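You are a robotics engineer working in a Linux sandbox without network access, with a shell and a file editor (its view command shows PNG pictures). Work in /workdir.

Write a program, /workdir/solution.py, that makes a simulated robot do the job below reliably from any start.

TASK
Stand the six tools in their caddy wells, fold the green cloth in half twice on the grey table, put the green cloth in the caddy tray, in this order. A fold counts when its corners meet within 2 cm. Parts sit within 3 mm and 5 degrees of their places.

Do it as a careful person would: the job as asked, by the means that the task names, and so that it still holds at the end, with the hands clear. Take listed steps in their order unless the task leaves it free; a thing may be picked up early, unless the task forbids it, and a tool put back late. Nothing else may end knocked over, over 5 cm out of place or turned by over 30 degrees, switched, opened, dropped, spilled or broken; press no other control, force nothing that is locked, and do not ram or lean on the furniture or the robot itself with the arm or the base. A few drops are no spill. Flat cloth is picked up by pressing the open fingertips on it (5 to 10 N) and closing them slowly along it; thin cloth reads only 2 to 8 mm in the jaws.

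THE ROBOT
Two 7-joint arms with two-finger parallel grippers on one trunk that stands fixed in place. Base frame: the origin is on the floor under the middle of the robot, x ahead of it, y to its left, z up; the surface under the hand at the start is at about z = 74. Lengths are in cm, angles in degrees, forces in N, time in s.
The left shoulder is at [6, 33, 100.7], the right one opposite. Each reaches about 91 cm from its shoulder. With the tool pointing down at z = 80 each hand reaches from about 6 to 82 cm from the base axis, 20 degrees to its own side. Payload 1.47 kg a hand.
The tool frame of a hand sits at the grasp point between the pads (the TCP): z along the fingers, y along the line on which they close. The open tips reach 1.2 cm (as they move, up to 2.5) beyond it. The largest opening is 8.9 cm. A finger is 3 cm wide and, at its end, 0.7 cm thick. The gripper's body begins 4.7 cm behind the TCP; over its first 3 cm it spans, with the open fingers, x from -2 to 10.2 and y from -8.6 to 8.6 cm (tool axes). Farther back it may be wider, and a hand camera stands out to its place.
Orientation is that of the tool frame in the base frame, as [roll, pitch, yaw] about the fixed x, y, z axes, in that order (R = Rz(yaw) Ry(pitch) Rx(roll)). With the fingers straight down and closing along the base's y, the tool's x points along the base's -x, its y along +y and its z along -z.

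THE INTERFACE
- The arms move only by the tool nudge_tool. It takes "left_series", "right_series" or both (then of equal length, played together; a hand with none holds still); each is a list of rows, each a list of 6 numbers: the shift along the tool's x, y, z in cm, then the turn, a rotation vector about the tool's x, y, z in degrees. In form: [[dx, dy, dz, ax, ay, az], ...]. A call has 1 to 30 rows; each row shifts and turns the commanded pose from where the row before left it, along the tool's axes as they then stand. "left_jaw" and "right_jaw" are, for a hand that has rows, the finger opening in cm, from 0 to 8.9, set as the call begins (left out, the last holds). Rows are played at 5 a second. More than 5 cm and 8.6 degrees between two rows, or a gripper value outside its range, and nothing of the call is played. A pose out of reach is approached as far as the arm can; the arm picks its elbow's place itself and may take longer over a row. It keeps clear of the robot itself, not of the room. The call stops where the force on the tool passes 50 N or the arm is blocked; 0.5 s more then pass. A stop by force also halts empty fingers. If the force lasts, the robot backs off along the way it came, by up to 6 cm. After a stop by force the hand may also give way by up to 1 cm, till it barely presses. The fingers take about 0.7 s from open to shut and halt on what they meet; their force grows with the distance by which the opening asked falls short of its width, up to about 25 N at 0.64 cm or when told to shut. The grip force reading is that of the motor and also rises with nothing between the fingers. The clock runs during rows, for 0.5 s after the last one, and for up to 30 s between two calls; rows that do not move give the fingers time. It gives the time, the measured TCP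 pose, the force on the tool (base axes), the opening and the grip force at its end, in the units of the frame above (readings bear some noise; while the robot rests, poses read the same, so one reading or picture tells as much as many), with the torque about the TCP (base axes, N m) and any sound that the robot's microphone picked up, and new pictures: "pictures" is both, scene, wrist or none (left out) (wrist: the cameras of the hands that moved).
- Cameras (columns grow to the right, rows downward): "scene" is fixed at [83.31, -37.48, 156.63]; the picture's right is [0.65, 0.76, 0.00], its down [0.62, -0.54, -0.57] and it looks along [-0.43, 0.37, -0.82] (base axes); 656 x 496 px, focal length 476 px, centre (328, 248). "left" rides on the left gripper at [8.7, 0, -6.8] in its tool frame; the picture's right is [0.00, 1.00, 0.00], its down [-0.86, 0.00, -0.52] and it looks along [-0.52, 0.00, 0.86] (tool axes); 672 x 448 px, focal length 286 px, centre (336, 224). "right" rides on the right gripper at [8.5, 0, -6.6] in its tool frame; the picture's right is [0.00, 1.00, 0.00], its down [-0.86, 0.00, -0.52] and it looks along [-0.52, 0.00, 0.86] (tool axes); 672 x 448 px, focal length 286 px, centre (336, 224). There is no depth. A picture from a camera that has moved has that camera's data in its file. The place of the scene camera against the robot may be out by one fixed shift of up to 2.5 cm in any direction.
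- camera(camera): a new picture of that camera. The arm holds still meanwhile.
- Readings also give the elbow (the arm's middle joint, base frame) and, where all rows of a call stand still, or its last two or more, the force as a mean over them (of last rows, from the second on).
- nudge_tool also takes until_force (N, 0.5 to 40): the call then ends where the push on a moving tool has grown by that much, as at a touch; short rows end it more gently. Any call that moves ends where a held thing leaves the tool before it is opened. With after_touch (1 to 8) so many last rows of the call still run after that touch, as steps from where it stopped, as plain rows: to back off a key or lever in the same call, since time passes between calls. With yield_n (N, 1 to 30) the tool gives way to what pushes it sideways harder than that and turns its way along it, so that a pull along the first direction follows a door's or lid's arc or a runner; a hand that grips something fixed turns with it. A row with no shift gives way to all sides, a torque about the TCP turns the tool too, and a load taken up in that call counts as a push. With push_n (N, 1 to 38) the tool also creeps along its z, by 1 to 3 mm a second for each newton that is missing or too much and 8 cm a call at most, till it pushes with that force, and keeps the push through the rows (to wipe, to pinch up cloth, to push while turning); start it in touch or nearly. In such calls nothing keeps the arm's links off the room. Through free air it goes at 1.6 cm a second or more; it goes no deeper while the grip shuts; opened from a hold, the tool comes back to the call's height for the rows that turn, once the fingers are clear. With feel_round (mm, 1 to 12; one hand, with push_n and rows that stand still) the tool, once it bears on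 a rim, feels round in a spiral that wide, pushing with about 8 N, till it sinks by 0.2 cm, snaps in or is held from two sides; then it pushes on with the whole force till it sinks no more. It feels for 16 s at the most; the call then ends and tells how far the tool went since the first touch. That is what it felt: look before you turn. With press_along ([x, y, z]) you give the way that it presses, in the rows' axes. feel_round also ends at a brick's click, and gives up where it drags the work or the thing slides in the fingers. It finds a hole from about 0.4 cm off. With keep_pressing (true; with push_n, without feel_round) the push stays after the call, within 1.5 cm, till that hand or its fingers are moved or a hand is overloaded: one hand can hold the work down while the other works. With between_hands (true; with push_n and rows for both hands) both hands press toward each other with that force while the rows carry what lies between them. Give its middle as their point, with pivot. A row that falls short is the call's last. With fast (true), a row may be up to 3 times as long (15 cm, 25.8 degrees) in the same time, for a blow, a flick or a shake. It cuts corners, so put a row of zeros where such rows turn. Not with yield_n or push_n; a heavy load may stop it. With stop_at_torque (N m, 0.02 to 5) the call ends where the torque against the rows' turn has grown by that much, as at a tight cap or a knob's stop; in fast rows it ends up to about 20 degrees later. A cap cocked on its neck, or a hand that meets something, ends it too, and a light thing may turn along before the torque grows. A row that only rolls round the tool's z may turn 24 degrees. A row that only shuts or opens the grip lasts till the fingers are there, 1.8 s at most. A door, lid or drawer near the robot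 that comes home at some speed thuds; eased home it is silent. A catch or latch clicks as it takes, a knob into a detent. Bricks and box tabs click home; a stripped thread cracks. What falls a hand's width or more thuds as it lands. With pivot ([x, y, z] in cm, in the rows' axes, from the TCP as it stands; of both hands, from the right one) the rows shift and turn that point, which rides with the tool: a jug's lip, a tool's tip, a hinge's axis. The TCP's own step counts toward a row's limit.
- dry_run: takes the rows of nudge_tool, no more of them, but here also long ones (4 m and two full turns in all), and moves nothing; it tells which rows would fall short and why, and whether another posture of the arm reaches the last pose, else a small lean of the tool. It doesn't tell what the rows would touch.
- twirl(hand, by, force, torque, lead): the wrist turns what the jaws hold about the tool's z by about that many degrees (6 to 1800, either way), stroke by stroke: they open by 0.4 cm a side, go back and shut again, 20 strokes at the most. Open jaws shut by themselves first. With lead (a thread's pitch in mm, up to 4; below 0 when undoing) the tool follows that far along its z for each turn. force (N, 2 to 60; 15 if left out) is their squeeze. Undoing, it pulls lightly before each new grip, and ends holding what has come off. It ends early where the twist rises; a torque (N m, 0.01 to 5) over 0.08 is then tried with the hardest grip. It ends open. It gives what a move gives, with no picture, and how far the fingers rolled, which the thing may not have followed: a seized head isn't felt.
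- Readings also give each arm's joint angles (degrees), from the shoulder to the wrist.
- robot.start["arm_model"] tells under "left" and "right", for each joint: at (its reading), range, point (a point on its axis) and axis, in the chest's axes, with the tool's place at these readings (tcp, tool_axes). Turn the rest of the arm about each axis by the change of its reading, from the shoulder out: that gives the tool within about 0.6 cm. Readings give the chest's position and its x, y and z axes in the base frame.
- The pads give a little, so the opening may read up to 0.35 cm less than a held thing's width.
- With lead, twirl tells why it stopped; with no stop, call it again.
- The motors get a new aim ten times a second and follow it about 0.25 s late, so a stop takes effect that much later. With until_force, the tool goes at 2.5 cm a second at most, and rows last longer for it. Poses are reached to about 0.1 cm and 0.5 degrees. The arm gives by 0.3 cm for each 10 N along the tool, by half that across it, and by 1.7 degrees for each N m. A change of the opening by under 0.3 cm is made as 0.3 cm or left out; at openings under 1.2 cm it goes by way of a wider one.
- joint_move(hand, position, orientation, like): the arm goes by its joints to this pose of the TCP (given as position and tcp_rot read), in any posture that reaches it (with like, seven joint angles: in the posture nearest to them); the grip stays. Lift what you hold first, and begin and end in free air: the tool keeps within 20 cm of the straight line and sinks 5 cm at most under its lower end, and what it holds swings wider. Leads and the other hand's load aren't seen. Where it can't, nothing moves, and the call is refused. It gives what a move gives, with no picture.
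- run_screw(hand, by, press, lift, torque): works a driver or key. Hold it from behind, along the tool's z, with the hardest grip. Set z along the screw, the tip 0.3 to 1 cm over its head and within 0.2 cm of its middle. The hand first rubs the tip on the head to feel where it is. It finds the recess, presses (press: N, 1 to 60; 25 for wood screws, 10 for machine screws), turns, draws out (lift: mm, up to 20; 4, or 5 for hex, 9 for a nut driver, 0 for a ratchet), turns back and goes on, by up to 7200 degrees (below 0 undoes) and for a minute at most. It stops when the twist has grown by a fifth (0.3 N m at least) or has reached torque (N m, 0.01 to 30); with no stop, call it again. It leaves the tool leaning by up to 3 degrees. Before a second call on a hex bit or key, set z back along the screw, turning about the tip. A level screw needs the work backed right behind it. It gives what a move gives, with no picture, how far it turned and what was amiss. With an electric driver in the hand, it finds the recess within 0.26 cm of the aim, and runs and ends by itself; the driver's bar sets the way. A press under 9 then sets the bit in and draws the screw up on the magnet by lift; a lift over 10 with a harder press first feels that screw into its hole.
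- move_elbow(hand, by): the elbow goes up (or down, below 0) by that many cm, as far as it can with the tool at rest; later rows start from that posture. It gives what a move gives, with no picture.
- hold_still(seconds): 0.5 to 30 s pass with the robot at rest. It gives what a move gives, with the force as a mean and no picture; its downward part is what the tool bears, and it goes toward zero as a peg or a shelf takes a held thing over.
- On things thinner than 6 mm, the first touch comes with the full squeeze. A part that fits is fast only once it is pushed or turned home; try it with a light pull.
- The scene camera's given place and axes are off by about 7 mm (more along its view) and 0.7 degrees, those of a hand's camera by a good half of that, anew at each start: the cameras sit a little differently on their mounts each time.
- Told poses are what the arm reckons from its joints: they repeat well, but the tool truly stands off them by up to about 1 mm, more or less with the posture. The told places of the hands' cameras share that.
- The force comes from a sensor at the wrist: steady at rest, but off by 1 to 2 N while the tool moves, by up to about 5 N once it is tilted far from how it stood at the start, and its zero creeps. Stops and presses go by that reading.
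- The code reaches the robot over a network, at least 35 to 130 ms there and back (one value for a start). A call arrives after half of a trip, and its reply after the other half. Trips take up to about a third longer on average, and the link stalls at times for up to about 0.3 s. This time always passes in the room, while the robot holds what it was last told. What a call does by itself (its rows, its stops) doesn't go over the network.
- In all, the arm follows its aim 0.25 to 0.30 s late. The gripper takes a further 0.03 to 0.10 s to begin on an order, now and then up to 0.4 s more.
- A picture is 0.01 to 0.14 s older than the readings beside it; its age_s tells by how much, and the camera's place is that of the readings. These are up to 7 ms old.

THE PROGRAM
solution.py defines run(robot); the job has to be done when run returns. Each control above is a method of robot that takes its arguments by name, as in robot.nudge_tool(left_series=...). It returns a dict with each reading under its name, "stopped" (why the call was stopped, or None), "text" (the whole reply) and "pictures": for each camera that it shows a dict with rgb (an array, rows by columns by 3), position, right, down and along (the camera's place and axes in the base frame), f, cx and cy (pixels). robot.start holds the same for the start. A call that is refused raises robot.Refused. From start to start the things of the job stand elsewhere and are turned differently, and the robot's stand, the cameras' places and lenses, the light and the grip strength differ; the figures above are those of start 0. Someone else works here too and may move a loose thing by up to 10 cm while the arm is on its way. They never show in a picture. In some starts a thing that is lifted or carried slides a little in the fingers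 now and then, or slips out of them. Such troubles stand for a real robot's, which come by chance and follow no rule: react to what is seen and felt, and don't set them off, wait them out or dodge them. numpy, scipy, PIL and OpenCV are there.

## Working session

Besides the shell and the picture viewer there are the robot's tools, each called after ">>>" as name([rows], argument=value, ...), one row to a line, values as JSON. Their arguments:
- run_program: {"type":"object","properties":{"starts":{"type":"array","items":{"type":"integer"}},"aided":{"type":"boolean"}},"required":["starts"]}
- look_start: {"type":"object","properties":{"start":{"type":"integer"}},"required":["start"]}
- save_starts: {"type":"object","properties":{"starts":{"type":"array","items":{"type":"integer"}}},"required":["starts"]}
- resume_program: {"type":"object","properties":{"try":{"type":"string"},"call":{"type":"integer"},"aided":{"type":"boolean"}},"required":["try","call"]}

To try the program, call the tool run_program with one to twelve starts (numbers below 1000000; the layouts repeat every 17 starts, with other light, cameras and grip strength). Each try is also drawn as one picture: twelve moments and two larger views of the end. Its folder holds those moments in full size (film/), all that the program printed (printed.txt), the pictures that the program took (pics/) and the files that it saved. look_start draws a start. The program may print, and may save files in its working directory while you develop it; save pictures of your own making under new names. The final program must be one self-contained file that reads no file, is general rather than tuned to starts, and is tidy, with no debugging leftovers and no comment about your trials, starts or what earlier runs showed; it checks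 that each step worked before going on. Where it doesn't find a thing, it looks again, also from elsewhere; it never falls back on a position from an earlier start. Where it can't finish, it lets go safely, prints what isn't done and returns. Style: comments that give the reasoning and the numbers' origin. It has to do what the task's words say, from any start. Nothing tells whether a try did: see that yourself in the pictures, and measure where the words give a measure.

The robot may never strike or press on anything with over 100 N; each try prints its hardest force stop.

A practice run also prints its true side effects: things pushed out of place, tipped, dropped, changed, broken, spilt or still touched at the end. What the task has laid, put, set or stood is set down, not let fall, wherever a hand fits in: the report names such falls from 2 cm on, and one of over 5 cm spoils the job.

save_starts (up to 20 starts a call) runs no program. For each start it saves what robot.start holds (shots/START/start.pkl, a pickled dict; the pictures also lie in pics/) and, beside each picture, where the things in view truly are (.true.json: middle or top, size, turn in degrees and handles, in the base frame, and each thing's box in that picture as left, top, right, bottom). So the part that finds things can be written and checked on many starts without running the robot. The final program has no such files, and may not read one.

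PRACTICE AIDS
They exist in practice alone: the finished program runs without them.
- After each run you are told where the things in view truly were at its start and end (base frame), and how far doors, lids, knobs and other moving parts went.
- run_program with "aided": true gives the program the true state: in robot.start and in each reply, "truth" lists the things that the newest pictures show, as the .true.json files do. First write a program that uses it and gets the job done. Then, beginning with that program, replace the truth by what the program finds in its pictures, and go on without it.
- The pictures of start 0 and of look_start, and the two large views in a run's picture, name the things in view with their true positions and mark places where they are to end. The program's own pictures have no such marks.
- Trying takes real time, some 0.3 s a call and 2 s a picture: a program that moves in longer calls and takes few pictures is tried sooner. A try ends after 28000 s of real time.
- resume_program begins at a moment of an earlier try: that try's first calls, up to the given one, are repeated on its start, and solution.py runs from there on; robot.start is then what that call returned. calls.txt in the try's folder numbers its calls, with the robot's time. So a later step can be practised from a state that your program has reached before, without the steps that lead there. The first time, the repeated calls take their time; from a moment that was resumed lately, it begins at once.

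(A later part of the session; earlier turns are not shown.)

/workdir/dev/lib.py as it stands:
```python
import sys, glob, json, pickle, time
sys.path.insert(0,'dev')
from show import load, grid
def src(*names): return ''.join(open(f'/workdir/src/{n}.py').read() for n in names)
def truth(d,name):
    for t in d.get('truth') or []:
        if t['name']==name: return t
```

```bash
cd /workdir && cat src/cloth_do.py; cat dev/m_all.py dev/logger.py dev/build.py dev/top.py
```

```text
# ---------------------------------------------------------------------------
# Spreading the cloth, folding it and putting it in the tray
#
# Cloth that hangs and is then laid down with a drag lies flat, and its own
# corners trail. So the heap is lifted by two tips and laid, then by the corners
# that trailed, till it's open. It's folded in the same way: lifted by its
# middle line, the halves hang together and their corners trail together.
# ---------------------------------------------------------------------------

AHEAD = np.array([1.0, 0.0])
RIGHT = np.array([0.0, -1.0])
LAY_YAWS = {"left": (10, 170), "right": (-320, -160)}  # the cameras keep off the caddy and off each other
STAND_BY = pose((34, 14), 102, 90)


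class ClothWork:
    def __init__(self, place):
        self.place, self.arms = place, place.arms
        self.chance = np.random.default_rng(0)
        self.held = set()
        self.laid_at = None  # the x at which the hands last let the spread cloth go
        corners = place.caddy.corners()
        rim = np.vstack([np.linspace(a, b, 20) for a, b in zip(corners, np.roll(corners, 1, axis=0))])
        self.balls = np.vstack([np.c_[on_level(rim, RIM - 0.5), np.full(len(rim), 0.5)]]
                               + [tool.balls() for tool in place.tools if tool.foot is not None])

        # The cloth is laid to the right of a line that passes the caddy. The left hand goes
        # along that line, leaning over the caddy where its arm is too short.
        self.start = max(place.table.near + 4, 26)
        self.line = min(corners[:, 1].min() - 5, -14)
        while min(hand_clearance(in_reach("left", pose((x, self.line), TABLE + 1, yaw)), 3, self.balls)
                  for x in self.start + np.arange(0, 36, 2) for yaw in (10, 90, 170)) < 1.5:
            self.line -= 0.5
        self.where = np.array([45.0, self.line - 14])
        log('work area', self.start, self.line)  # DEV

    # Looking

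    def outline(self, hand, z=TABLE + 0.1):
        return Outline(self.place.view(hand), z)

    def look(self, z=112.0, level=TABLE + 0.1):
        """The cloth's outline from above, by the right hand's camera; whole, if that can be had."""
        place = self.place
        if "left" not in self.held and dist(self.arms.pose("left")[:2], STAND_BY[:2]) > 3:
            place.go(left=place.way_to("left", STAND_BY))
        elsewhere = [(45, self.line - 20), place.caddy.middle, (62, self.line - 20), (42, self.line - 45)]
        for attempt in range(6):
            view = place.look("right", aimed(on_level(self.where, TABLE), z, -180, tilt=18, off=17))
            outline = Outline(view, level)
            if outline.area > 40:
                self.where = outline.middle
                if outline.whole or self.held or attempt >= 2:
                    return outline
                z = min(z + 6, 118)
            elif elsewhere:
                self.where, z = elsewhere.pop(0), 114
        raise GiveUp("I can't find the cloth")

    # Taking hold and letting go

    def pinch_pose(self, hand, point, closing, opening, partner=None, level=TABLE):
        """The best pose for a pinch at the point that closes along the heading: its merit, and the pose.

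        Out of easy reach the hand leans, but only about the closing line, so that
        both fingers bear on the cloth; they do so with their inner corners then.
        """
        side = towards(closing + 90)
        side *= np.sign(side @ (point - SHOULDER[hand][:2]))
        options = []
        for turn in (90, -90):
            yaw, room = free_yaw(hand, point, closing + turn)
            for lean in range(0, 26, 2):
                p = pose(point + 1.3 * min(lean / 6, 1) * side, level, yaw, lean * side)
                if reach_left_over(hand, p) > 1:
                    break
            merit = -0.08 * lean - 0.15 * max(40 - room, 0) - 0.004 * abs(yaw - np.clip(yaw, *LAY_YAWS[hand]))
            merit -= 10 * max(0.8 - hand_clearance(p, opening, self.balls), 0) + 5 * max(1 - reach_left_over(hand, p), 0)
            if partner is not None:
                merit -= 0.4 * max(19 - dist(point - 8 * towards(yaw), partner), 0)
            options.append((merit, p))
        return max(options, key=lambda option: option[0])

    def corner_pose(self, hand, corner, partner=None):
        """A pinch just inside a corner, best closing along the line that halves it."""
        point = corner.point + 2.2 * corner.inward
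        options = []
        for turn in (0, 25, -25, 50, -50, 90):
            merit, p = self.pinch_pose(hand, point, heading(corner.inward) + turn, 3.5, partner)
            options.append((merit - abs(turn) / 100, p))
        merit, p = max(options, key=lambda option: option[0])
        return merit - 5 * max(2 - self.place.table.inside(point), 0), p

    def pinch(self, poses, opening, before):
        """Pinch the cloth at the poses (by hand), if it still lies as the outline `before` shows it."""
        place, arms = self.place, self.arms
        place.go(**{hand: [in_reach(hand, p, 1) for p in place.way_to(hand, at_height(poses[hand], TABLE + 11))]
                    for hand in poses}, jaw=opening, rest=1, look=True)
        for hand, p in poses.items():
            now = self.outline(hand)
            spots = p[:2] + np.array(list(itertools.product(np.arange(-4, 4.1, 0.5), repeat=2)))
            pixels = now.view.pixels(on_level(spots, TABLE))
            spots = spots[now.view.inside(pixels) & (sample(now.view.clear, pixels) > 0.5)]
            log('  same', hand, np.mean(now.covers(spots) == before.covers(spots)))  # DEV
            if np.mean(now.covers(spots) == before.covers(spots)) < 0.7:
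                raise Setback("the cloth isn't where it was")
        for force in (6, 9):
            place.go(**{hand: at_height(p, p[2] + 2.5) for hand, p in poses.items()}, jaw=opening, step=1.5, until_force=4)
            if any(dist(arms.pose(hand)[:2], p[:2]) > 0.6 for hand, p in poses.items()):
                raise Setback("a hand doesn't get to the cloth")
            arms.move(**{hand: at_height(p, p[2] - 0.5) for hand, p in poses.items()}, step=0.45, until_force=3)
            arms.stay(poses, 2, push_n=force)
            arms.stay(poses, 1, jaw=0, push_n=force)
            self.held |= set(poses)
            arms.move(**{hand: at_height(arms.pose(hand), p[2] + 1.5) for hand, p in poses.items()}, step=1)
            # One layer reads 0.14 cm or more, empty fingers 0.
            poses = {hand: p for hand, p in poses.items() if arms.gap(hand) < 0.07}
            self.held -= set(poses)
            if not poses:
                return
        raise Setback("the fingers missed the cloth")

    def release(self, hands, way=np.zeros(2), opening=3.0):
        """Open, draw the fingers off the cloth along `way`, and rise."""
        hands = [hand for hand in hands if hand in self.held]
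        if hands:
            self.arms.stay(hands, jaw=opening)
            self.held -= set(hands)
            poses = {hand: self.arms.pose(hand) for hand in hands}
            self.place.go(**{hand: [in_reach(hand, pose(p[:2] + share * way, p[2] + rise, p[3], p[4:]), 1)
                                    for share, rise in ((1, 0.2), (1.5, 4))] for hand, p in poses.items()}, step=1.5)

    def put_down(self):
        """After a setback: set down what is still held, so that it doesn't fall, and let go."""
        arms = self.arms
        self.held = {hand for hand in self.held if arms.gap(hand) > 0.07}
        ways = {}
        for hand in self.held:
            p = arms.pose(hand)
            if p[2] > TABLE + 4:
                xy = (self.start + 14, min(p[1], self.line - 3 - 15 * (hand == "right")))
                high = TABLE + 44 if self.place.caddy.outside(p[:2]) < 4 else p[2]
                ways[hand] = [in_reach(hand, pose(*way, p[3])) for way in ((p, high), (xy, high), (xy, TABLE + 2))]
        if ways:
            arms.move(**ways, step=3)
        self.release(HANDS)

    # Spreading

    def carry(self, **move):
        """A move with the cloth in the fingers."""
        self.place.go(**move)
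        if any(self.arms.gap(hand) < 0.07 for hand in self.held):
            raise Setback("the cloth slipped out")

    def lift_side_by_side(self, x, z, spare):
        """Bring the hands up onto the line across at x, `spare` closer together; returns their yaws."""
        left, right = self.arms.pose("left"), self.arms.pose("right")
        apart, turn = dist(left[:2], right[:2]), wrap(-90 - heading(right[:2] - left[:2]))
        yaws = [np.clip(p[3] + turn, *LAY_YAWS[hand]) for hand, p in zip(HANDS, (left, right))]
        ways = {"left": [], "right": []}
        for share, rise in ((0, 0.3), (0.25, 0.7), (0.5, 1), (0.75, 1), (1, 1)):
            xy = left[:2] + share * ((x, self.line) - left[:2])
            reach = max(apart - spare, min(apart, 20)) * towards(-90 - (1 - share) * turn)
            for hand, p, yaw, point in zip(HANDS, (left, right), yaws, (xy, xy + reach)):
                ways[hand].append(in_reach(hand, pose(point, p[2] + rise * (z - p[2]), p[3] + share * (yaw - p[3]))))
        self.carry(**ways, step=3, rest=1)
        return yaws

    def stretch_and_lay(self):
        """Hang the cloth taut between the hands and lay it away from the robot; returns the hands' distance."""
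        arms = self.arms
        yaws = self.lift_side_by_side(self.start + 2, TABLE + 35, spare=2)
        wide = arms.pose("right")
        wide[1] = self.line - 44
        arms.move(right=wide, step=0.5, until_force=2)
        apart = dist(arms.pose("left")[:3], arms.pose("right")[:3]) - 0.5
        log('STRETCH', apart, arms.gap('left'), arms.gap('right'))  # DEV
        # Held along a side (29 cm apart) it hangs 30 cm deep, held across (41 cm) 22 cm.
        hang = np.interp(apart, (31, 40), (30, 23))
        way = [(0, hang + 2), (3, hang - 1), (hang / 2 + 4, hang / 2 - 1), (hang + 3, 1.2)]
        self.carry(**{hand: [in_reach(hand, pose((self.start + on, y), TABLE + z, yaw)) for on, z in way]
                      for hand, y, yaw in zip(HANDS, (self.line, self.line - apart), yaws)}, step=2.5)
        self.laid_at = self.start + hang + 3
        self.where = np.array([self.start + 3 + hang / 2, self.line - apart / 2])
        return apart

    def suspicion(self, corner):
        """How unlikely the tip is a corner of the cloth itself: where it was held, it's rumpled or folded."""
        return min(corner.doubt, 3) + (self.laid_at is not None and corner.point[0] > self.laid_at - 6)

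    def best_pair(self, outline, luck):
        """The poses at the two tips that promise most; with `luck`, lesser ones get their turn too."""
        options = []
        for a, b in itertools.permutations(outline.corners, 2):
            apart = dist(a.point, b.point)
            if apart > 19 and -140 < heading(b.point - a.point) < 20:
                (left_merit, left), (right_merit, right) = self.corner_pose("left", a, b.point), self.corner_pose("right", b, a.point)
                if min(left_merit, right_merit) > -3:
                    whole_side = np.exp(-((apart - CLOTH) / 2) ** 2 - (outline.bulge(a, b) / 2) ** 2)
                    merit = left_merit + right_merit - self.suspicion(a) - self.suspicion(b) + 3 * whole_side
                    merit += 0.15 * min(apart, CLOTH) + luck * self.chance.normal()
                    log('  pair', a.point, b.point, np.array([apart, left_merit, right_merit, a.doubt, b.doubt, whole_side, merit]))  # DEV
                    options.append((merit, {"left": left, "right": right}))
        return max(options, key=lambda option: option[0], default=(0, None))[1]

    def lay_by_pair(self, poses, outline):
        self.pinch(poses, 3.5, outline)
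        if self.stretch_and_lay() > 34:
            # Held across, it lies as a triangle, whose apex is a neighbour of the left hand's corner.
            self.release(["right"])
            outline, left = self.look(), self.arms.pose("left")[:2]
            log('== triangle', self.arms.robot.n)  # DEV
            tips = [c for c in outline.corners if dist(c.point, left) > 20 and c.point[0] < self.laid_at - 10]
            if tips:
                apex = min(tips, key=lambda c: min(c.doubt, 3) + 0.2 * c.point[0])
                merit, p = self.corner_pose("right", apex, left)
                if merit > -3:
                    self.pinch({"right": p}, 3.5, outline)
                    self.stretch_and_lay()
        self.release(HANDS, AHEAD)

    def fetch(self, outline):
        """With the right hand alone, lift the cloth and lay it out to the right from where the left can reach."""
        level = TABLE if self.place.caddy.outside(outline.middle) > 0 else FLOOR
        points = [point for point in outline.points[::15] + 2.2 * np.array([unit(outline.middle - p) for p in outline.points[::15]])
                  if self.place.table.inside(point) > 2 and outline.covers(point)]
        options = [self.pinch_pose("right", point, heading(outline.middle - point), 3.5, level=level) for point in points]
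        merit, p = max(options, key=lambda option: option[0] + self.chance.normal(), default=(-9, None))
        if merit < -3:
            raise GiveUp("I can't get at the cloth")
        self.pinch({"right": p}, 3.5, outline)
        start, yaw = np.array([self.start + 10, self.line - 4]), np.clip(p[3], *LAY_YAWS["right"])
        self.carry(right=[in_reach("right", at_height(p, TABLE + 46)), pose(start, TABLE + 46, yaw)], step=3, rest=2)
        self.carry(right=[pose(start, TABLE + 36, yaw), pose(start + 36 * RIGHT, TABLE + 1.5, yaw)], step=3)
        self.where, self.laid_at = start + 18 * RIGHT, None
        self.release(["right"], RIGHT)

    def middle_line(self, outline):
        """The middles of the left and right sides if the cloth lies open, reckoned from its two near corners."""
        for a, b in itertools.permutations(outline.corners, 2):
            if (outline.area > 0.9 * CLOTH ** 2 and abs(wrap(heading(b.point - a.point) + 90)) < 30
                    and max(a.point[0], b.point[0]) < outline.middle[0] and max(a.doubt, b.doubt) < 1.6
                    and abs(dist(a.point, b.point) - CLOTH) < 1.0 and outline.bulge(a, b) < 1.2):
                ends = outline.along(a, -1, CLOTH / 2), outline.along(b, 1, CLOTH / 2)
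                log('  middle line', a.point, b.point, *ends, dist(*ends))  # DEV
                if abs(dist(*ends) - CLOTH) < 1.2:
                    return ends
        return None

    def spread(self):
        """Lay the cloth out till it lies open; returns its outline and its middle line."""
        best, luck = 0.0, 0.0
        for _ in range(24):
            try:
                outline = self.look()
                log('== spread', round(outline.area), self.arms.robot.n)  # DEV
                ends = self.middle_line(outline)
                if ends is not None and self.pinch_pose("left", ends[0], heading(ends[1] - ends[0]) + 90, 3)[0] > -3:
                    return outline, ends
                # Lays that open it no further may keep the same fold in it, so then the choice is varied.
                best, luck = (outline.area, 0.0) if outline.area > best + 30 else (best, luck + 0.4)
                poses = self.best_pair(outline, luck) if self.place.caddy.outside(outline.points).min() > 0 else None
                if poses is None or luck > 2:
                    best = 0.0
                    self.fetch(outline)
                else:
                    self.lay_by_pair(poses, outline)
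            except Setback as setback:
                log('SETBACK', setback)  # DEV
                print('setback', str(setback)[-40:], self.arms.robot.n)  # DEV
                self.put_down()
        raise GiveUp("the cloth won't lie open")

    # Folding

    def lay_fold(self, ends, way, yaws):
        """Lay the hanging halves along `way`, so that the hands end at `ends`, and let go.

        They hang 14.5 cm; an 8 cm drag draws both straight, and the lean tips the fold over forward.
        """
        path = ((-22.5, 17.5, 0), (-20.5, 14.5, 0), (-13.5, 11.5, 0), (-2, 1.8, 20), (0, 0.8, 20))
        ways = {hand: [in_reach(hand, pose(xy + on * way, TABLE + z, yaws[hand], -lean * way)) for on, z, lean in path]
                for hand, xy in ends.items()}
        self.carry(**{hand: poses[0] for hand, poses in ways.items()}, step=3, rest=2)
        self.carry(**{hand: poses[1:] for hand, poses in ways.items()}, step=2)
        self.release(HANDS, 2.5 * way, opening=1.5)
        self.where, self.laid_at = np.mean(list(ends.values()), axis=0) - 7 * way, None

    def fold_once(self, outline, ends):
        """Both hands lift the middle line by its ends."""
        line = unit(ends[1] - ends[0])
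        self.pinch({hand: self.pinch_pose(hand, end + 1.3 * inward, heading(line) + 90, 3, other)[1]
                    for hand, end, other, inward in zip(HANDS, ends, ends[::-1], (line, -line))}, 3, outline)
        apart = dist(self.arms.pose("left")[:2], self.arms.pose("right")[:2]) - 0.2
        x = self.start + 9
        yaws = self.lift_side_by_side(x + 22.5, TABLE + 17.5, spare=0.2)
        self.lay_fold({"left": np.array([x, self.line]), "right": np.array([x, self.line - apart])}, -AHEAD, dict(zip(HANDS, yaws)))

    def fold_again(self, outline, middle, way):
        """The doubled cloth is stiff enough to hang square from one pinch in its middle."""
        p = self.pinch_pose("right", middle, heading(way), 3)[1]
        self.pinch({"right": p}, 3, outline)
        self.carry(right=at_height(p, TABLE + 17.5), step=2)
        self.lay_fold({"right": middle + 13 * way}, way, {"right": p[3]})

    def put_in_tray(self, outline, edge, way):
        """Lift the folded cloth by the middle of its last fold, which faces `way`, and lay it in the tray."""
        place, caddy = self.place, self.place.caddy
        tray = caddy.to_base(TRAY_MIDDLE)
        grip = self.pinch_pose("right", edge - 1.2 * way, heading(way), 4)[1]
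        # It's drawn in over a wall, which turns its lower edge back as the table would.
        path = ((-12.5, 19), (-12.5, 15.6), (-6, 13.5), (4.5, 2.6), (6.6, 1.1))
        options = []
        for drawn, turn in itertools.product(caddy.yaw + np.array([0, 90, 180]), (90, -90)):
            yaw, room = free_yaw("right", tray, drawn + turn)
            poses = [in_reach("right", pose(tray + on * towards(drawn), FLOOR + z, yaw)) for on, z in path]
            clearance = min(hand_clearance(p, 2.5, self.balls) for p in poses)
            merit = 3 * min(clearance, 1) + 0.05 * min(room, 60) - 0.1 * max(np.linalg.norm(p[4:]) for p in poses)
            options.append((merit - 0.003 * abs(yaw - grip[3]), poses))
        poses = max(options, key=lambda option: option[0])[1]
        place.park("left")
        self.pinch({"right": grip}, 4, outline)
        high = CLEAR + CLOTH / 2
        self.carry(right=[at_height(grip, high), in_reach("right", at_height(poses[0], high)), poses[0]], step=2.5, turn=5, rest=2, look=True)
        self.carry(right=poses[1:], step=1.5, look=True)
        self.release(["right"], opening=2.5)
        self.where = tray

    def run(self):
        outline, ends = self.spread()
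        self.fold_once(outline, ends)
        outline = self.look(z=104)
        middle, way, length, width, misfit = outline.box(RIGHT)
        log('== fold1', np.array([length, width, misfit, outline.area]), self.arms.robot.n)  # DEV
        self.fold_again(outline, middle, way)
        outline = self.look(z=98, level=TABLE + 0.3)
        middle, way, length, width, misfit = outline.box(way)
        log('== fold2', np.array([length, width, misfit, outline.area]), self.arms.robot.n)  # DEV
        self.put_in_tray(outline, middle + way * length / 2, way)
        outline = Outline(self.place.look("right", aimed(on_level(self.where, FLOOR), 100, self.arms.pose("right")[3], 10, 17)), FLOOR + 0.3)
        middle, way, length, width, misfit = outline.box(self.place.caddy.axes[0])
        log('== tray', self.place.caddy.to_own(middle), np.array([length, width, misfit, outline.area]), self.arms.robot.n)  # DEV

def run(robot):
    place = Workplace(Logged(robot))
    place.find_caddy()
    for hand in ("right", "left"):
        place.calibrate(hand)
    ToolWork(place).run()
    log('TOOLS DONE')
    try:
        ClothWork(place).run()
    except (Setback, GiveUp) as e:
        print('END', e)

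import time as _time, pickle as _pickle
np.set_printoptions(precision=2, suppress=True, linewidth=200)
_logf = open('log.txt', 'w', buffering=1)
def log(*a): print(*a, file=_logf)
class Logged:
    """development only: logs every call, keeps the pictures"""
    def __init__(s, robot):
        s._r = robot; s.start = robot.start; s.Refused = robot.Refused; s.n = 0; s.tr = robot.start.get('truth', []); s.last = robot.start
        s.t0 = _time.time()
    def truth(s, name):
        for t in s.tr:
            if t['name'] == name: return t
    def __getattr__(s, name):
        def f(**a):
            t = _time.time()
            r = getattr(s._r, name)(**a)
            s.n += 1
            if 'truth' in r: s.tr = r['truth']
            if 'left_position' in r: s.last = r
            hs = [h for h in ('left', 'right') if h + '_series' in a or a.get('hand') == h]
            o = ' '.join('%s=%s' % (k, v) for k, v in a.items() if not k.endswith('series') and k != 'pictures')
            st = (r.get('stopped') or '')
            st = 'TOUCH' if 'as much as was asked' in st else st[:90]
            log('  #%d %s w%.0f t%s %s %s' % (s.n, name[:5], _time.time() - s.t0, r.get('time_s'), o, st),
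                  *['| %s %s %s F%s g%s %s j7 %s' % (h[0], np.round(Arms.pose(type('A', (Arms,), {'reading': r, '__init__': lambda s: None})(), h), 2).tolist(), len(a.get(h + '_series', [])), r.get(h + '_force'), r.get(h + '_finger_gap'), r.get(h + '_grip_force'), r[h + '_joint angles'][6]) for h in hs if h + '_position' in r])
            known = ('left_', 'right_', 'chest', 'time_s', 'left joints', 'right joints', 'stopped in', 'stops so far')
            for l in r['text'].split('\n'):
                if not l.startswith(known) and l != 'taken': log('      >', l[:260])
            if r.get('pictures'):
                d = {k: v for k, v in s.last.items() if k not in ('pictures', 'text')}
                d['truth'] = s.tr
                d['pictures'] = {c: {**p, 'rgb': cv2.imencode('.png', np.ascontiguousarray(p['rgb'][..., ::-1]))[1]} for c, p in r['pictures'].items()}
                _pickle.dump(d, open('r%03d.pkl' % s.n, 'wb'))
                c = s.truth('green cloth')
                if c: log('      cloth', c.get('own_corners'), c.get('lies_open'), c.get('top_z'))
            return r
        return f
def DEV_truth(s, tool):
    t = s.arms.robot.truth(tool.name)
    return ('T', t['centre'], t['tilt']) if t else ()
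"""build.py main.py [modules..]  -> dev solution;  build.py final -> final"""
import sys
MODS=['motion','view','caddy','tool_see','cloth_see','work','tool_do','cloth_do']
import os
s=''.join(open(f'src/{n}.py').read() for n in MODS if os.path.exists(f'src/{n}.py'))
if sys.argv[1]=='final':
    s+=open('src/main.py').read()
    s=''.join(l for l in s.splitlines(True) if not l.rstrip().endswith('# DEV'))
else:
    s+=open('dev/logger.py').read()+open(sys.argv[1]).read()
open('solution.py','w').write(s); compile(s,'solution.py','exec'); print(len(s.splitlines()),'lines')
"""top.py cols run:calls[:cams] ... : cloth as seen from above, true corners in red, found corners with doubt"""
from lib import *
exec(src('motion','view','caddy','cloth_see'))
np.set_printoptions(precision=1,suppress=True,linewidth=200)
def top(d,c,label,half=25,px=6.4):
    v=View(d['pictures'][c]); o=Outline(v,TABLE+0.1); t=truth(d,'green cloth')
    mid=(o.points.min(0)+o.points.max(0))/2 if o.area else np.array([45,-35])
    st=np.arange(-half,half,1/px); G=np.stack(np.meshgrid(mid[0]-st,mid[1]-st,indexing='ij'),-1)
    im=np.clip(sample(v.rgb,v.pixels(on_level(G,TABLE+.1)))*170,0,255).astype(np.uint8)[...,::-1].copy()
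    to=lambda p:(int((mid[1]-p[1]+half)*px),int((mid[0]-p[0]+half)*px))
    if t:
        for k,p in enumerate(t['own_corners']): cv2.circle(im,to(v.on_plane(v.pixels(p),TABLE+.1)),3,(0,0,255),-1 if p[2]<74.25 else 1); cv2.putText(im,'ABCD'[k],np.add(to(p),(-12,-3)),0,0.4,(0,0,200),1)
    for k in o.corners:
        if k.doubt<3: cv2.putText(im,'%.1f'%k.doubt,np.add(to(k.point),(3,10)),0,0.4,(160,0,0),1)
    cv2.putText(im,label+' a%d'%o.area,(3,13),0,0.45,(0,0,0),1); return im
if __name__=='__main__':
    ims=[]
    for a in sys.argv[2:]:
        parts=a.split(':')+['','']
        for run in sorted(glob.glob('runs/'+parts[0])):
            if parts[1] in ('','=='):
                sel=[int(l.split()[-1]) for l in open(run+'/log.txt') if l.startswith('== ') and l.split()[-1].isdigit()]
                if not parts[1]: sel=[int(f[-7:-4]) for f in sorted(glob.glob(run+'/r[0-9]*.pkl'))]
            else:
                sel=[n for t in parts[1].split(',') for n in range(int(t.partition('-')[0]),int(t.partition('-')[2] or t)+1)]
            for n in sel:
                if not glob.glob(f'{run}/r{n:03d}.pkl'): continue
                d=load(f'{run}/r{n:03d}.pkl')
                for c in d['pictures']:
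                    if c[0] in (parts[2] or 'lr'): ims.append(top(d,c,run[14:]+' #%d%s'%(n,c[0])))
    grid(ims,int(sys.argv[1]),1,'viz/a.png'); print(len(ims))
```

```bash
cd /workdir && cat src/tool_do.py src/tool_see.py
```

```text
# ---------------------------------------------------------------------------
# Standing the tools in their wells
# ---------------------------------------------------------------------------

class ToolWork:
    def __init__(self, place):
        self.place, self.arms, self.tools = place, place.arms, place.tools
        self.hand = "left"

    def others(self, tool):
        return [other for other in self.tools if other is not tool and other.foot is not None]

    def obstacles(self, tool):
        return np.vstack([np.zeros((0, 4))] + [other.balls() for other in self.others(tool)])

    def in_well(self, tool):
        return tool.foot is not None and tool.standing() and dist(tool.foot[:2], self.place.caddy.well(tool.well)) < 0.5

    def take_hand(self, *points):
        """Work with the hand whose arm is about half stretched (48 cm) at the points; keep it if in doubt."""
        def strain(hand):
            return max(abs(dist(xy[:2], SHOULDER[hand][:2]) - 48) for xy in points)

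        if strain(self.hand) > max(17, strain(OTHER[self.hand])):
            self.hand = OTHER[self.hand]
        self.place.park(OTHER[self.hand])
        return self.hand

    def look_down(self, xy):
        """Two views of a place, 16 cm apart, so that what one tool hides in one shows in the other."""
        hand = self.take_hand(xy)
        yaw = free_yaw(hand, xy, self.place.caddy.yaw + 90 * round((self.arms.pose(hand)[3] - self.place.caddy.yaw) / 90))[0]
        arm = heading(xy - SHOULDER[hand][:2])
        yaw = arm + SIDE[hand] * np.clip(SIDE[hand] * (yaw - arm), 60, 300)
        return [self.place.look(hand, aimed(on_level(xy + aside * towards(yaw + 90), RIM), 100, yaw, off=20))
                for aside in (-8, 8)]

    def survey(self):
        """Bring the places of the caddy and of all tools up to date."""
        place = self.place
        views = self.look_down(place.caddy.middle)
        caddy = place.follow_caddy(self.hand, views)
        if caddy is None:
            place.find_caddy()
            views = self.look_down(place.caddy.middle)
            caddy = place.follow_caddy(self.hand, views)
        if caddy is None:
            raise Setback("I lost sight of the caddy")
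        for tool in self.tools:
            if tool.foot is not None and place.caddy.outside(tool.foot[:2]) < 0:
                tool.foot = on_level(caddy.to_base(place.caddy.to_own(tool.foot[:2])), tool.foot[2])
        place.caddy = caddy
        for tool in self.tools:
            self.locate(tool, views, 12)
        for side in ((0, -20), (16, -4), (-16, -4), (0, 20)):
            missing = [tool for tool in self.tools if tool.foot is None]
            if missing:
                views = self.look_down(caddy.to_base(side))
                for tool in missing:
                    self.locate(tool, views, 30)

    def locate(self, tool, views, reach):
        """Look for the tool where it was and, if it isn't there, all over the views."""
        caddy, match = self.place.caddy, Match(tool, views, self.others(tool))
        fit = (0.0, None, UP)
        if self.in_well(tool) and match.likeness(tool.foot, UP, tool.sunk) > 0.6 * tool.usual:
            return
        if tool.foot is not None and tool.standing():
            fit = match.upright(tool.foot[:2], caddy)
        log('  locate', tool.name, fit[0], fit[1], *DEV_truth(self, tool))  # DEV
        if fit[0] < tool.usual - 0.15:
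            fit = max(fit, match.search(caddy, self.place.table, reach), key=lambda fit: fit[0])
            log('  search', tool.name, *fit)  # DEV
        _, tool.foot, tool.axis = fit if fit[0] > 0.7 * tool.usual else (0.0, None, UP)
        tool.sunk = caddy.sunk(tool.foot) if tool.foot is not None and tool.standing() else 0.0

    def grip_yaws(self, tool, hand, feet, opening):
        """A yaw at each of two places of the tool's foot, with room round the fingers, and as like as can be.

        The arm's own small errors cancel if the hand doesn't turn in between.
        """
        balls, yaws = self.obstacles(tool), SIDE[hand] * np.arange(-60, 400, 7.5)
        merits = []
        for foot in feet:
            arm = heading(foot[:2] - SHOULDER[hand][:2])
            room = np.array([hand_clearance(pose(foot, foot[2] + tool.grip, yaw), opening, balls) for yaw in yaws])
            merits.append(np.minimum(room, 1.2) - 0.1 * np.maximum(np.abs(SIDE[hand] * (yaws - arm) - 180) - 130, 0)
                          - 0.0005 * np.abs(yaws - self.arms.pose(hand)[3]))
        merit = merits[0][:, None] + merits[1] - 0.008 * np.abs(yaws[:, None] - yaws)
        first, second = np.unravel_index(merit.argmax(), merit.shape)
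        log('yaws', yaws[first], yaws[second], merits[0][first], merits[1][second])  # DEV
        return yaws[first], yaws[second]

    def low_way(self, tool, start, end):
        """The lowest way for the held tool between two poses that clears the other tools by 0.7 cm."""
        balls = self.obstacles(tool)
        vias = [(start[:2] + end[:2]) / 2] + [self.place.caddy.to_base((u, w)) for u in range(-8, 9, 2) for w in range(-12, 10, 3)]
        vias.sort(key=lambda via: dist(start[:2], via) + dist(via, end[:2]))
        all_known = len(self.others(tool)) == len(self.tools) - 1
        for z in RIM + tool.grip + np.arange(1.5, 10 * all_known, 2.0):
            for via in vias:
                way = np.array([at_height(start, z), pose(via, z, (start[3] + end[3]) / 2), at_height(end, z)])
                poses = [a + t * (b - a) for a, b in zip(way, way[1:]) for t in np.linspace(0, 1, 12)]
                low = balls[balls[:, 2] > z - tool.grip - 0.7]
                if all(np.all(np.linalg.norm(low[:, :2] - p[:2], axis=1) > tool.radius + 0.9)
                       and hand_clearance(p, 2 * tool.radius, balls) > 0.5 for p in poses):
                    return list(way)
        return [at_height(p, CLEAR + tool.grip) for p in (start, end)]

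    def sight_well(self, tool, hand, yaw):
        """The well's middle, seen from the same pose over it as the tool will be: the camera's errors cancel."""
        place = self.place
        view = place.look(hand, pose(place.caddy.well(tool.well), CLEAR, yaw))
        for other in self.others(tool):
            other.blot(view, view.clear)
        caddy = place.follow_caddy(hand, [view])
        if caddy is None or dist(caddy.well(tool.well), place.caddy.well(tool.well)) > 0.8:
            raise Setback("the caddy isn't where it was")
        log('  well', place.caddy.well(tool.well), caddy.well(tool.well), well_middle(view, caddy, tool.well))  # DEV
        return well_middle(view, caddy, tool.well)

    def pick(self, tool, hand, yaw, opening):
        """Take the standing tool from above."""
        place, arms = self.place, self.arms
        # Look again from above it and from round it: it may have been moved while the hand came.
        for z in (CLEAR, tool.foot[2] + tool.grip):
            p = pose(tool.foot, z, yaw)
            if z == CLEAR:
                place.go(**{hand: place.way_to(hand, p)}, jaw=opening, rest=1, look=True)
            else:
                place.go(**{hand: [at_height(p, CLEAR - 1), p]}, step=1.5, until_force=4, rest=1, look=True)
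            if dist(arms.pose(hand)[:3], p[:3]) > 0.4:
                raise Setback("the hand doesn't get to the " + tool.name)
            match = Match(tool, [place.view(hand)], self.others(tool))
            likeness, foot, _ = match.adjust(tool.foot, UP, np.eye(3)[:2], sunk=tool.sunk)
            log('  pick', z, likeness, foot, foot - tool.foot, *DEV_truth(self, tool))  # DEV
            if likeness < tool.usual * (0.75 if z == CLEAR else 0.5) or dist(foot, tool.foot) > 0.7:
                raise Setback("the " + tool.name + " isn't where it was")
            if z == CLEAR:
                tool.foot = foot
        arms.stay([hand], jaw=max(2 * tool.radius - 1.5, 0), pictures="wrist")
        if not self.holding(tool, hand):
            raise Setback("the fingers missed the " + tool.name)

    def holding(self, tool, hand):
        """The blower's rubber gives by up to 1 cm; empty fingers shut 1.5 cm further than the tool is wide."""
        return -1.25 < self.arms.gap(hand) - 2 * tool.radius < 0.5

    def in_hand(self, tool, hand, foot, along):
        """Where the last picture shows the held tool's foot (tool axes), if it has moved along that axis only."""
        R, tips = self.arms.tool_axes(hand), self.arms.pose(hand)[:3]
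        match = Match(tool, [self.place.view(hand)])
        for step in (0.6, 0.2):
            likeness, found, _ = match.adjust(tips + R @ foot, -R[:, 2], [R[:, along]], step=step)
            foot = (found - tips) @ R
        log('  in hand', likeness, foot - (0, 0, tool.grip), 'tips', tips, *DEV_truth(self, tool))  # DEV
        if likeness < 0.4 or not self.holding(tool, hand):
            raise Setback("the " + tool.name + " isn't in the hand")
        return foot

    def seat(self, tool, hand, over, below):
        """Lower the tool, whose foot is `below` the fingertips, into the well under the pose `over`."""
        arms = self.arms

        def seated():
            log('  depth', arms.pose(hand)[2] - below - FLOOR)  # DEV
            return arms.pose(hand)[2] - below < FLOOR + 0.8

        # The chamfer leads the foot in from 0.2 cm off. The light caddy would be dragged along by
        # a tool that slid on its rim, so the tool is lifted between the places that are tried.
        for shift in [np.zeros(2), *(0.25 * towards(np.array([0, 180, 60, 240, 120, 300])).T)]:
            p = pose(over[:2] + shift, RIM + below + 0.5, over[3])
            self.place.go(**{hand: [at_height(arms.pose(hand), max(arms.pose(hand)[2], p[2])), p]}, step=1)
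            arms.move(**{hand: at_height(p, FLOOR + tool.grip - 0.7)}, step=0.2, until_force=3)
            if not seated():
                arms.call("nudge_tool", **{hand + "_series": [[0, 0, 0.02, 0, 0, 0]] * 10}, push_n=6, yield_n=1)
            if seated():
                return True
        return False

    def stand(self, tool):
        """Take one standing tool to its well."""
        place, arms = self.place, self.arms
        well = on_level(place.caddy.well(tool.well), FLOOR)
        hand, opening = self.take_hand(tool.foot, well), 2 * tool.radius + 1.6
        yaws = self.grip_yaws(tool, hand, (tool.foot, well), opening)
        well[:2] = self.sight_well(tool, hand, yaws[1])
        self.pick(tool, hand, yaws[0], opening)
        foot = self.in_hand(tool, hand, np.array([0, 0, tool.grip]), along=0)
        way = self.low_way(tool, pose(tool.foot, 0, yaws[0]), pose(well, 0, yaws[1]))
        place.go(**{hand: way}, step=2, rest=1, look=True)
        below = np.clip(self.in_hand(tool, hand, foot, along=2)[2], tool.grip, tool.grip + 1.5)
        if self.seat(tool, hand, way[-1], below):
            tool.foot, tool.sunk = well, RIM - FLOOR
        else:
            # It sits askew in the fingers or the caddy has moved: stand it where it stood and begin anew.
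            place.go(**{hand: [at_height(p, p[2] + below - tool.grip) for p in way[::-1]]}, step=2)
            arms.move(**{hand: at_height(way[0], tool.foot[2] + below - 1)}, step=0.3, until_force=3)
        self.let_go(hand)

    def let_go(self, hand):
        """Open just enough to clear the tool, and not its neighbours, and rise."""
        arms = self.arms
        arms.stay([hand], jaw=min(arms.gap(hand) + 2, OPEN))
        arms.move(**{hand: at_height(arms.pose(hand), max(arms.pose(hand)[2], CLEAR))}, step=2)

    def run(self):
        tries = {tool: 0 for tool in self.tools}
        for _ in range(12):
            try:
                self.survey()
                to_do = [tool for tool in self.tools if not self.in_well(tool) and tool.foot is not None and tool.standing()]
                if not to_do:
                    break
                tool = min(to_do, key=lambda tool: tries[tool] // 3)
                tries[tool] += 1
                log('==', tool.name)  # DEV
                self.stand(tool)
            except Setback as setback:
                print('setback', str(setback)[-60:], self.arms.robot.n)  # DEV
                log('SETBACK', setback)  # DEV
                self.let_go(self.hand)
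        print([tool.name for tool in self.tools if not self.in_well(tool)])


# ---------------------------------------------------------------------------
# Seeing the tools
# ---------------------------------------------------------------------------

UP = np.array([0.0, 0.0, 1.0])


class Tool:
    """A round tool, known by its colour and its profile (both measured in close views).

    `profile` lists (height, radius, whether the piece from there up has the
    tool's colour); `hue` and `spread` are in degrees; `vivid` is the colour's
    saturation; `usual` is the likeness that a clear view of it gives; `grip`
    is how far above the foot the fingertips take it.
    """

    def __init__(self, name, well, hue, spread, vivid, usual, grip, profile):
        self.name, self.well, self.usual, self.grip = name, well, usual, grip
        self.hue, self.spread, self.vivid = hue, spread, vivid
        self.heights, self.radii, self.coloured = np.array(profile, float).T
        self.radius, self.length = self.radii.max(), self.heights[-1]
        self.foot, self.axis = None, UP
        self.sunk = 0.0  # how much of it a well hides

    def standing(self):
        return self.axis[2] > 0.9

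    def balls(self, foot=None, axis=None):
        """Balls (x, y, z, radius) that fill the tool's outline: a row of rings of small ones."""
        foot, axis = (self.foot, self.axis) if foot is None else (foot, axis)
        heights = np.linspace(0.2, self.length - 0.2, int(self.length / 0.6))
        points = self.rings(foot, axis, heights, np.interp(heights, self.heights, self.radii) - 0.2, 30)
        return np.c_[points.reshape(-1, 3), np.full(points.size // 3, 0.25)]

    @staticmethod
    def rings(foot, axis, heights, radii, step):
        side = unit(np.cross(axis, (0.6, 0.8, 0.0) if abs(axis[2]) > 0.7 else UP))
        ring = towards(np.arange(0, 360, step)).T @ np.array([side, np.cross(axis, side)])
        return foot + heights[:, None, None] * axis + radii[:, None, None] * ring

    def colour_map(self, view):
        """1 where a pixel has the tool's colour and 0 where not."""
        if self.name not in view.maps:
            hue, saturation, value = cv2.split(cv2.cvtColor(view.rgb, cv2.COLOR_RGB2HSV))
            vivid = saturation * value / (value + 0.05) / self.vivid
            vivid = np.clip(np.minimum(1.6 * vivid - 0.4, 7 - 4 * vivid), 0, 1)
            near = np.clip(3 - 2 * np.abs(wrap(hue - self.hue)) / self.spread, 0, 1)
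            view.maps[self.name] = cv2.GaussianBlur(vivid * near, (0, 0), 0.8)
        return view.maps[self.name]

    def draw(self, view, foot, axis, corner, size, sunk):
        """The tool's coloured pieces as the view would show them, in a window of the picture."""
        rings = self.rings(foot, axis, np.maximum(self.heights, sunk), self.radii, 12)
        # Drawn three times as fine, with four more bits for the corners' places.
        pixels = np.clip((view.pixels(rings) - corner + 1 / 3) * 48, -1e6, 1e6).astype(np.int32)
        canvas = np.zeros((3 * size[1], 3 * size[0]), np.uint8)
        level = (view.origin - foot) @ axis
        for k in np.argsort(-np.abs(self.heights[1:] + self.heights[:-1] - 2 * level)):
            if self.heights[k + 1] > sunk:
                hull = cv2.convexHull(pixels[k:k + 2].reshape(-1, 2))
                cv2.fillConvexPoly(canvas, hull, 255 * int(self.coloured[k]), 8, 4)
        return cv2.resize(canvas, tuple(size), interpolation=cv2.INTER_AREA).astype(np.float32) / 255

    def blot(self, view, mask):
        """Set the mask to 0 where the view shows this tool."""
        rings = self.rings(self.foot, self.axis, np.maximum(self.heights, self.sunk), self.radii + 0.15, 20)
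        pixels = np.clip(view.pixels(rings), -3000, 3000).astype(np.int32)
        for k in range(len(pixels) - 1):
            cv2.fillConvexPoly(mask, cv2.convexHull(pixels[k:k + 2].reshape(-1, 2)), 0.0)


def the_tools():
    """The six tools, those of the wells' far row first: so each can be carried low to its well."""
    return [
        Tool("putty pot", 5, 41, 9, 0.7, 0.95, 2.9, [(0, 2.4, 1), (4.0, 2.4, 1), (4.0, 2.5, 1), (5.0, 2.5, 1)]),
        Tool("screen spray", 3, 165, 24, 0.45, 0.86, 4.4,
             [(0, 1.5, 0), (2.8, 1.5, 1), (6.2, 1.5, 0), (7.0, 1.5, 0), (7.6, 0.92, 1), (10.2, 0.92, 1)]),
        Tool("air blower", 4, 219, 15, 0.62, 0.93, 4.1,
             [(0, 1.7, 1), (0.7, 2.0, 1), (4.6, 2.0, 1), (5.9, 1.6, 1), (6.8, 0.65, 0), (10.8, 0.22, 0)]),
        Tool("lens fluid bottle", 0, 21, 11, 0.55, 0.7, 2.7,
             [(0, 0.75, 1), (2.3, 0.8, 0), (3.6, 0.8, 1), (3.9, 0.8, 1), (4.3, 0.56, 0), (4.9, 0.56, 0),
              (6.1, 0.35, 0)]),
        Tool("red lens brush", 1, 2, 7, 0.56, 0.85, 3.4,
             [(0, 0.92, 1), (5.5, 1.0, 1), (5.6, 0.82, 1), (6.2, 0.82, 0), (8.2, 1.0, 0), (8.9, 0.7, 0)]),
        Tool("swab tube", 2, 344, 11, 0.38, 0.8, 4.6, [(0, 1.28, 1), (7.2, 1.28, 0), (8.2, 1.3, 0)])]


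class Match:
    """One tool against its colour in some views, leaving out the fingers and the other tools."""

    def __init__(self, tool, views, others=()):
        self.tool, self.views = tool, views
        self.masks = [view.clear.copy() for view in views]
        for other in others:
            for view, mask in zip(views, self.masks):
                other.blot(view, mask)

    def likeness_near(self, foot, axis, sunk=0.0):
        """A function that tells the likeness (1 at best) for poses within about 1 cm of this one."""
        tool, windows = self.tool, []
        ends = foot + np.outer((0, tool.length), axis)
        box = (ends[:, None] + (tool.radius + 1) * np.vstack([np.eye(3), -np.eye(3)])).reshape(-1, 3)
        for view, mask in zip(self.views, self.masks):
            corner = np.clip(view.pixels(box).min(axis=0), 0, view.size).astype(int)
            end = np.clip(view.pixels(box).max(axis=0), 0, view.size).astype(int)
            if min(end - corner) > 4:
                window = slice(corner[1], end[1]), slice(corner[0], end[0])
                windows.append((view, corner, end - corner, mask[window], (tool.colour_map(view) * mask)[window]))

        def likeness(foot, axis):
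            both, either = 0.0, 20.0  # a few pixels alone are no match
            for view, corner, size, mask, colour in windows:
                drawn = tool.draw(view, foot, axis, corner, size, sunk)
                both += 2 * float((drawn * colour).sum())
                either += float((drawn * mask).sum() + colour.sum())
            return both / either
        return likeness

    def likeness(self, foot, axis, sunk=0.0):
        return self.likeness_near(foot, axis, sunk)(foot, axis)

    def adjust(self, foot, axis, shifts, turns=(), step=0.3, sunk=0.0):
        """Shift the tool along `shifts` and turn it about `turns` till it fits best: likeness, foot, axis."""
        likeness, half = self.likeness_near(foot, axis, sunk), self.tool.length / 2
        basis = np.array([np.r_[v, 0, 0, 0] for v in shifts] + [np.r_[0, 0, 0, v] for v in turns], float)

        def moved(amounts):
            change = amounts @ basis
            turned = Rotation.from_rotvec(change[3:] / half).apply(axis)
            return foot + change[:3] + (axis - turned) * half, turned

        start = np.zeros(len(basis))
        options = {"initial_simplex": np.vstack([start, step * np.eye(len(basis))]), "xatol": 0.01, "fatol": 1e-3,
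                   "maxfev": 60 * len(basis)}
        fit = minimize(lambda amounts: -likeness(*moved(amounts)), start, method="Nelder-Mead", options=options)
        return (-fit.fun, *moved(fit.x))

    def upright(self, xy, caddy, step=0.3):
        """The best fit of the tool standing near xy."""
        level = caddy.level(xy)
        return self.adjust(on_level(xy, level), UP, np.eye(3)[:2], step=step, sunk=caddy.sunk(xy))

    def lying(self, foot, axis, step=0.3):
        return self.adjust(foot, axis, np.eye(3), (UP, unit(np.cross(UP, axis))), step)

    def spots(self, view, mask):
        """The pixels where the tool's colour stands out most from what is round it."""
        colour = self.tool.colour_map(view) * mask
        width = view.focal * self.tool.radius / (view.origin[2] - RIM)
        response = cv2.GaussianBlur(colour, (0, 0), 0.6 * width) - cv2.GaussianBlur(colour, (0, 0), 2.5 * width)
        peaks = np.argwhere((response == ndimage.maximum_filter(response, int(2 * width) + 1)) & (response > 0.05))
        return peaks[np.argsort(-response[tuple(peaks.T)])[:4], ::-1]

    def search(self, caddy, table, reach):
        """The best fit on the table within `reach` of the caddy, standing or lying."""
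        tool, upright, flat = self.tool, [], []
        marks = np.arange(0.5, tool.length, 1.0)
        marks = marks[tool.coloured[np.searchsorted(tool.heights, marks) - 1] > 0]
        for view, mask in zip(self.views, self.masks):
            places = view.on_plane(4 * np.indices(view.size // 4).transpose(2, 1, 0) + 1.5, TABLE)
            region = np.float32((table.inside(places) > 1) & (caddy.outside(places) < reach))
            for pixel in self.spots(view, mask * cv2.resize(region, tuple(view.size))):
                level = caddy.level(view.on_plane(pixel, RIM))
                upright += [(on_level(view.on_plane(pixel, level + mark), level), UP) for mark in marks]
                middle = on_level(view.on_plane(pixel, level + tool.radius), level + tool.radius)
                flat += [(middle - np.median(marks) * axis, axis)
                         for axis in on_level(towards(np.arange(0, 360, 20)).T, 0.0)]
        fits = []
        for foot, _ in sorted(upright, key=lambda guess: self.likeness(*guess))[-3:]:
            fits.append(self.upright(self.upright(foot[:2], caddy, step=0.6)[1][:2], caddy))
        if max((fit[0] for fit in fits), default=0.0) < tool.usual - 0.1:
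            for foot, axis in sorted(flat, key=lambda guess: self.likeness(*guess))[-4:]:
                likeness, foot, axis = self.lying(*self.lying(foot, axis, step=1.0)[1:])
                # With three more ways to fit, a lying pose has to do a little better.
                if axis[2] < 0.9 and TABLE < foot[2] + axis[2] * tool.length / 2 < RIM + 6:
                    fits.append((likeness - 0.04, foot, axis))
        return max((fit for fit in fits if table.inside(fit[1]) > 0), key=lambda fit: fit[0], default=(0.0, None, UP))
```

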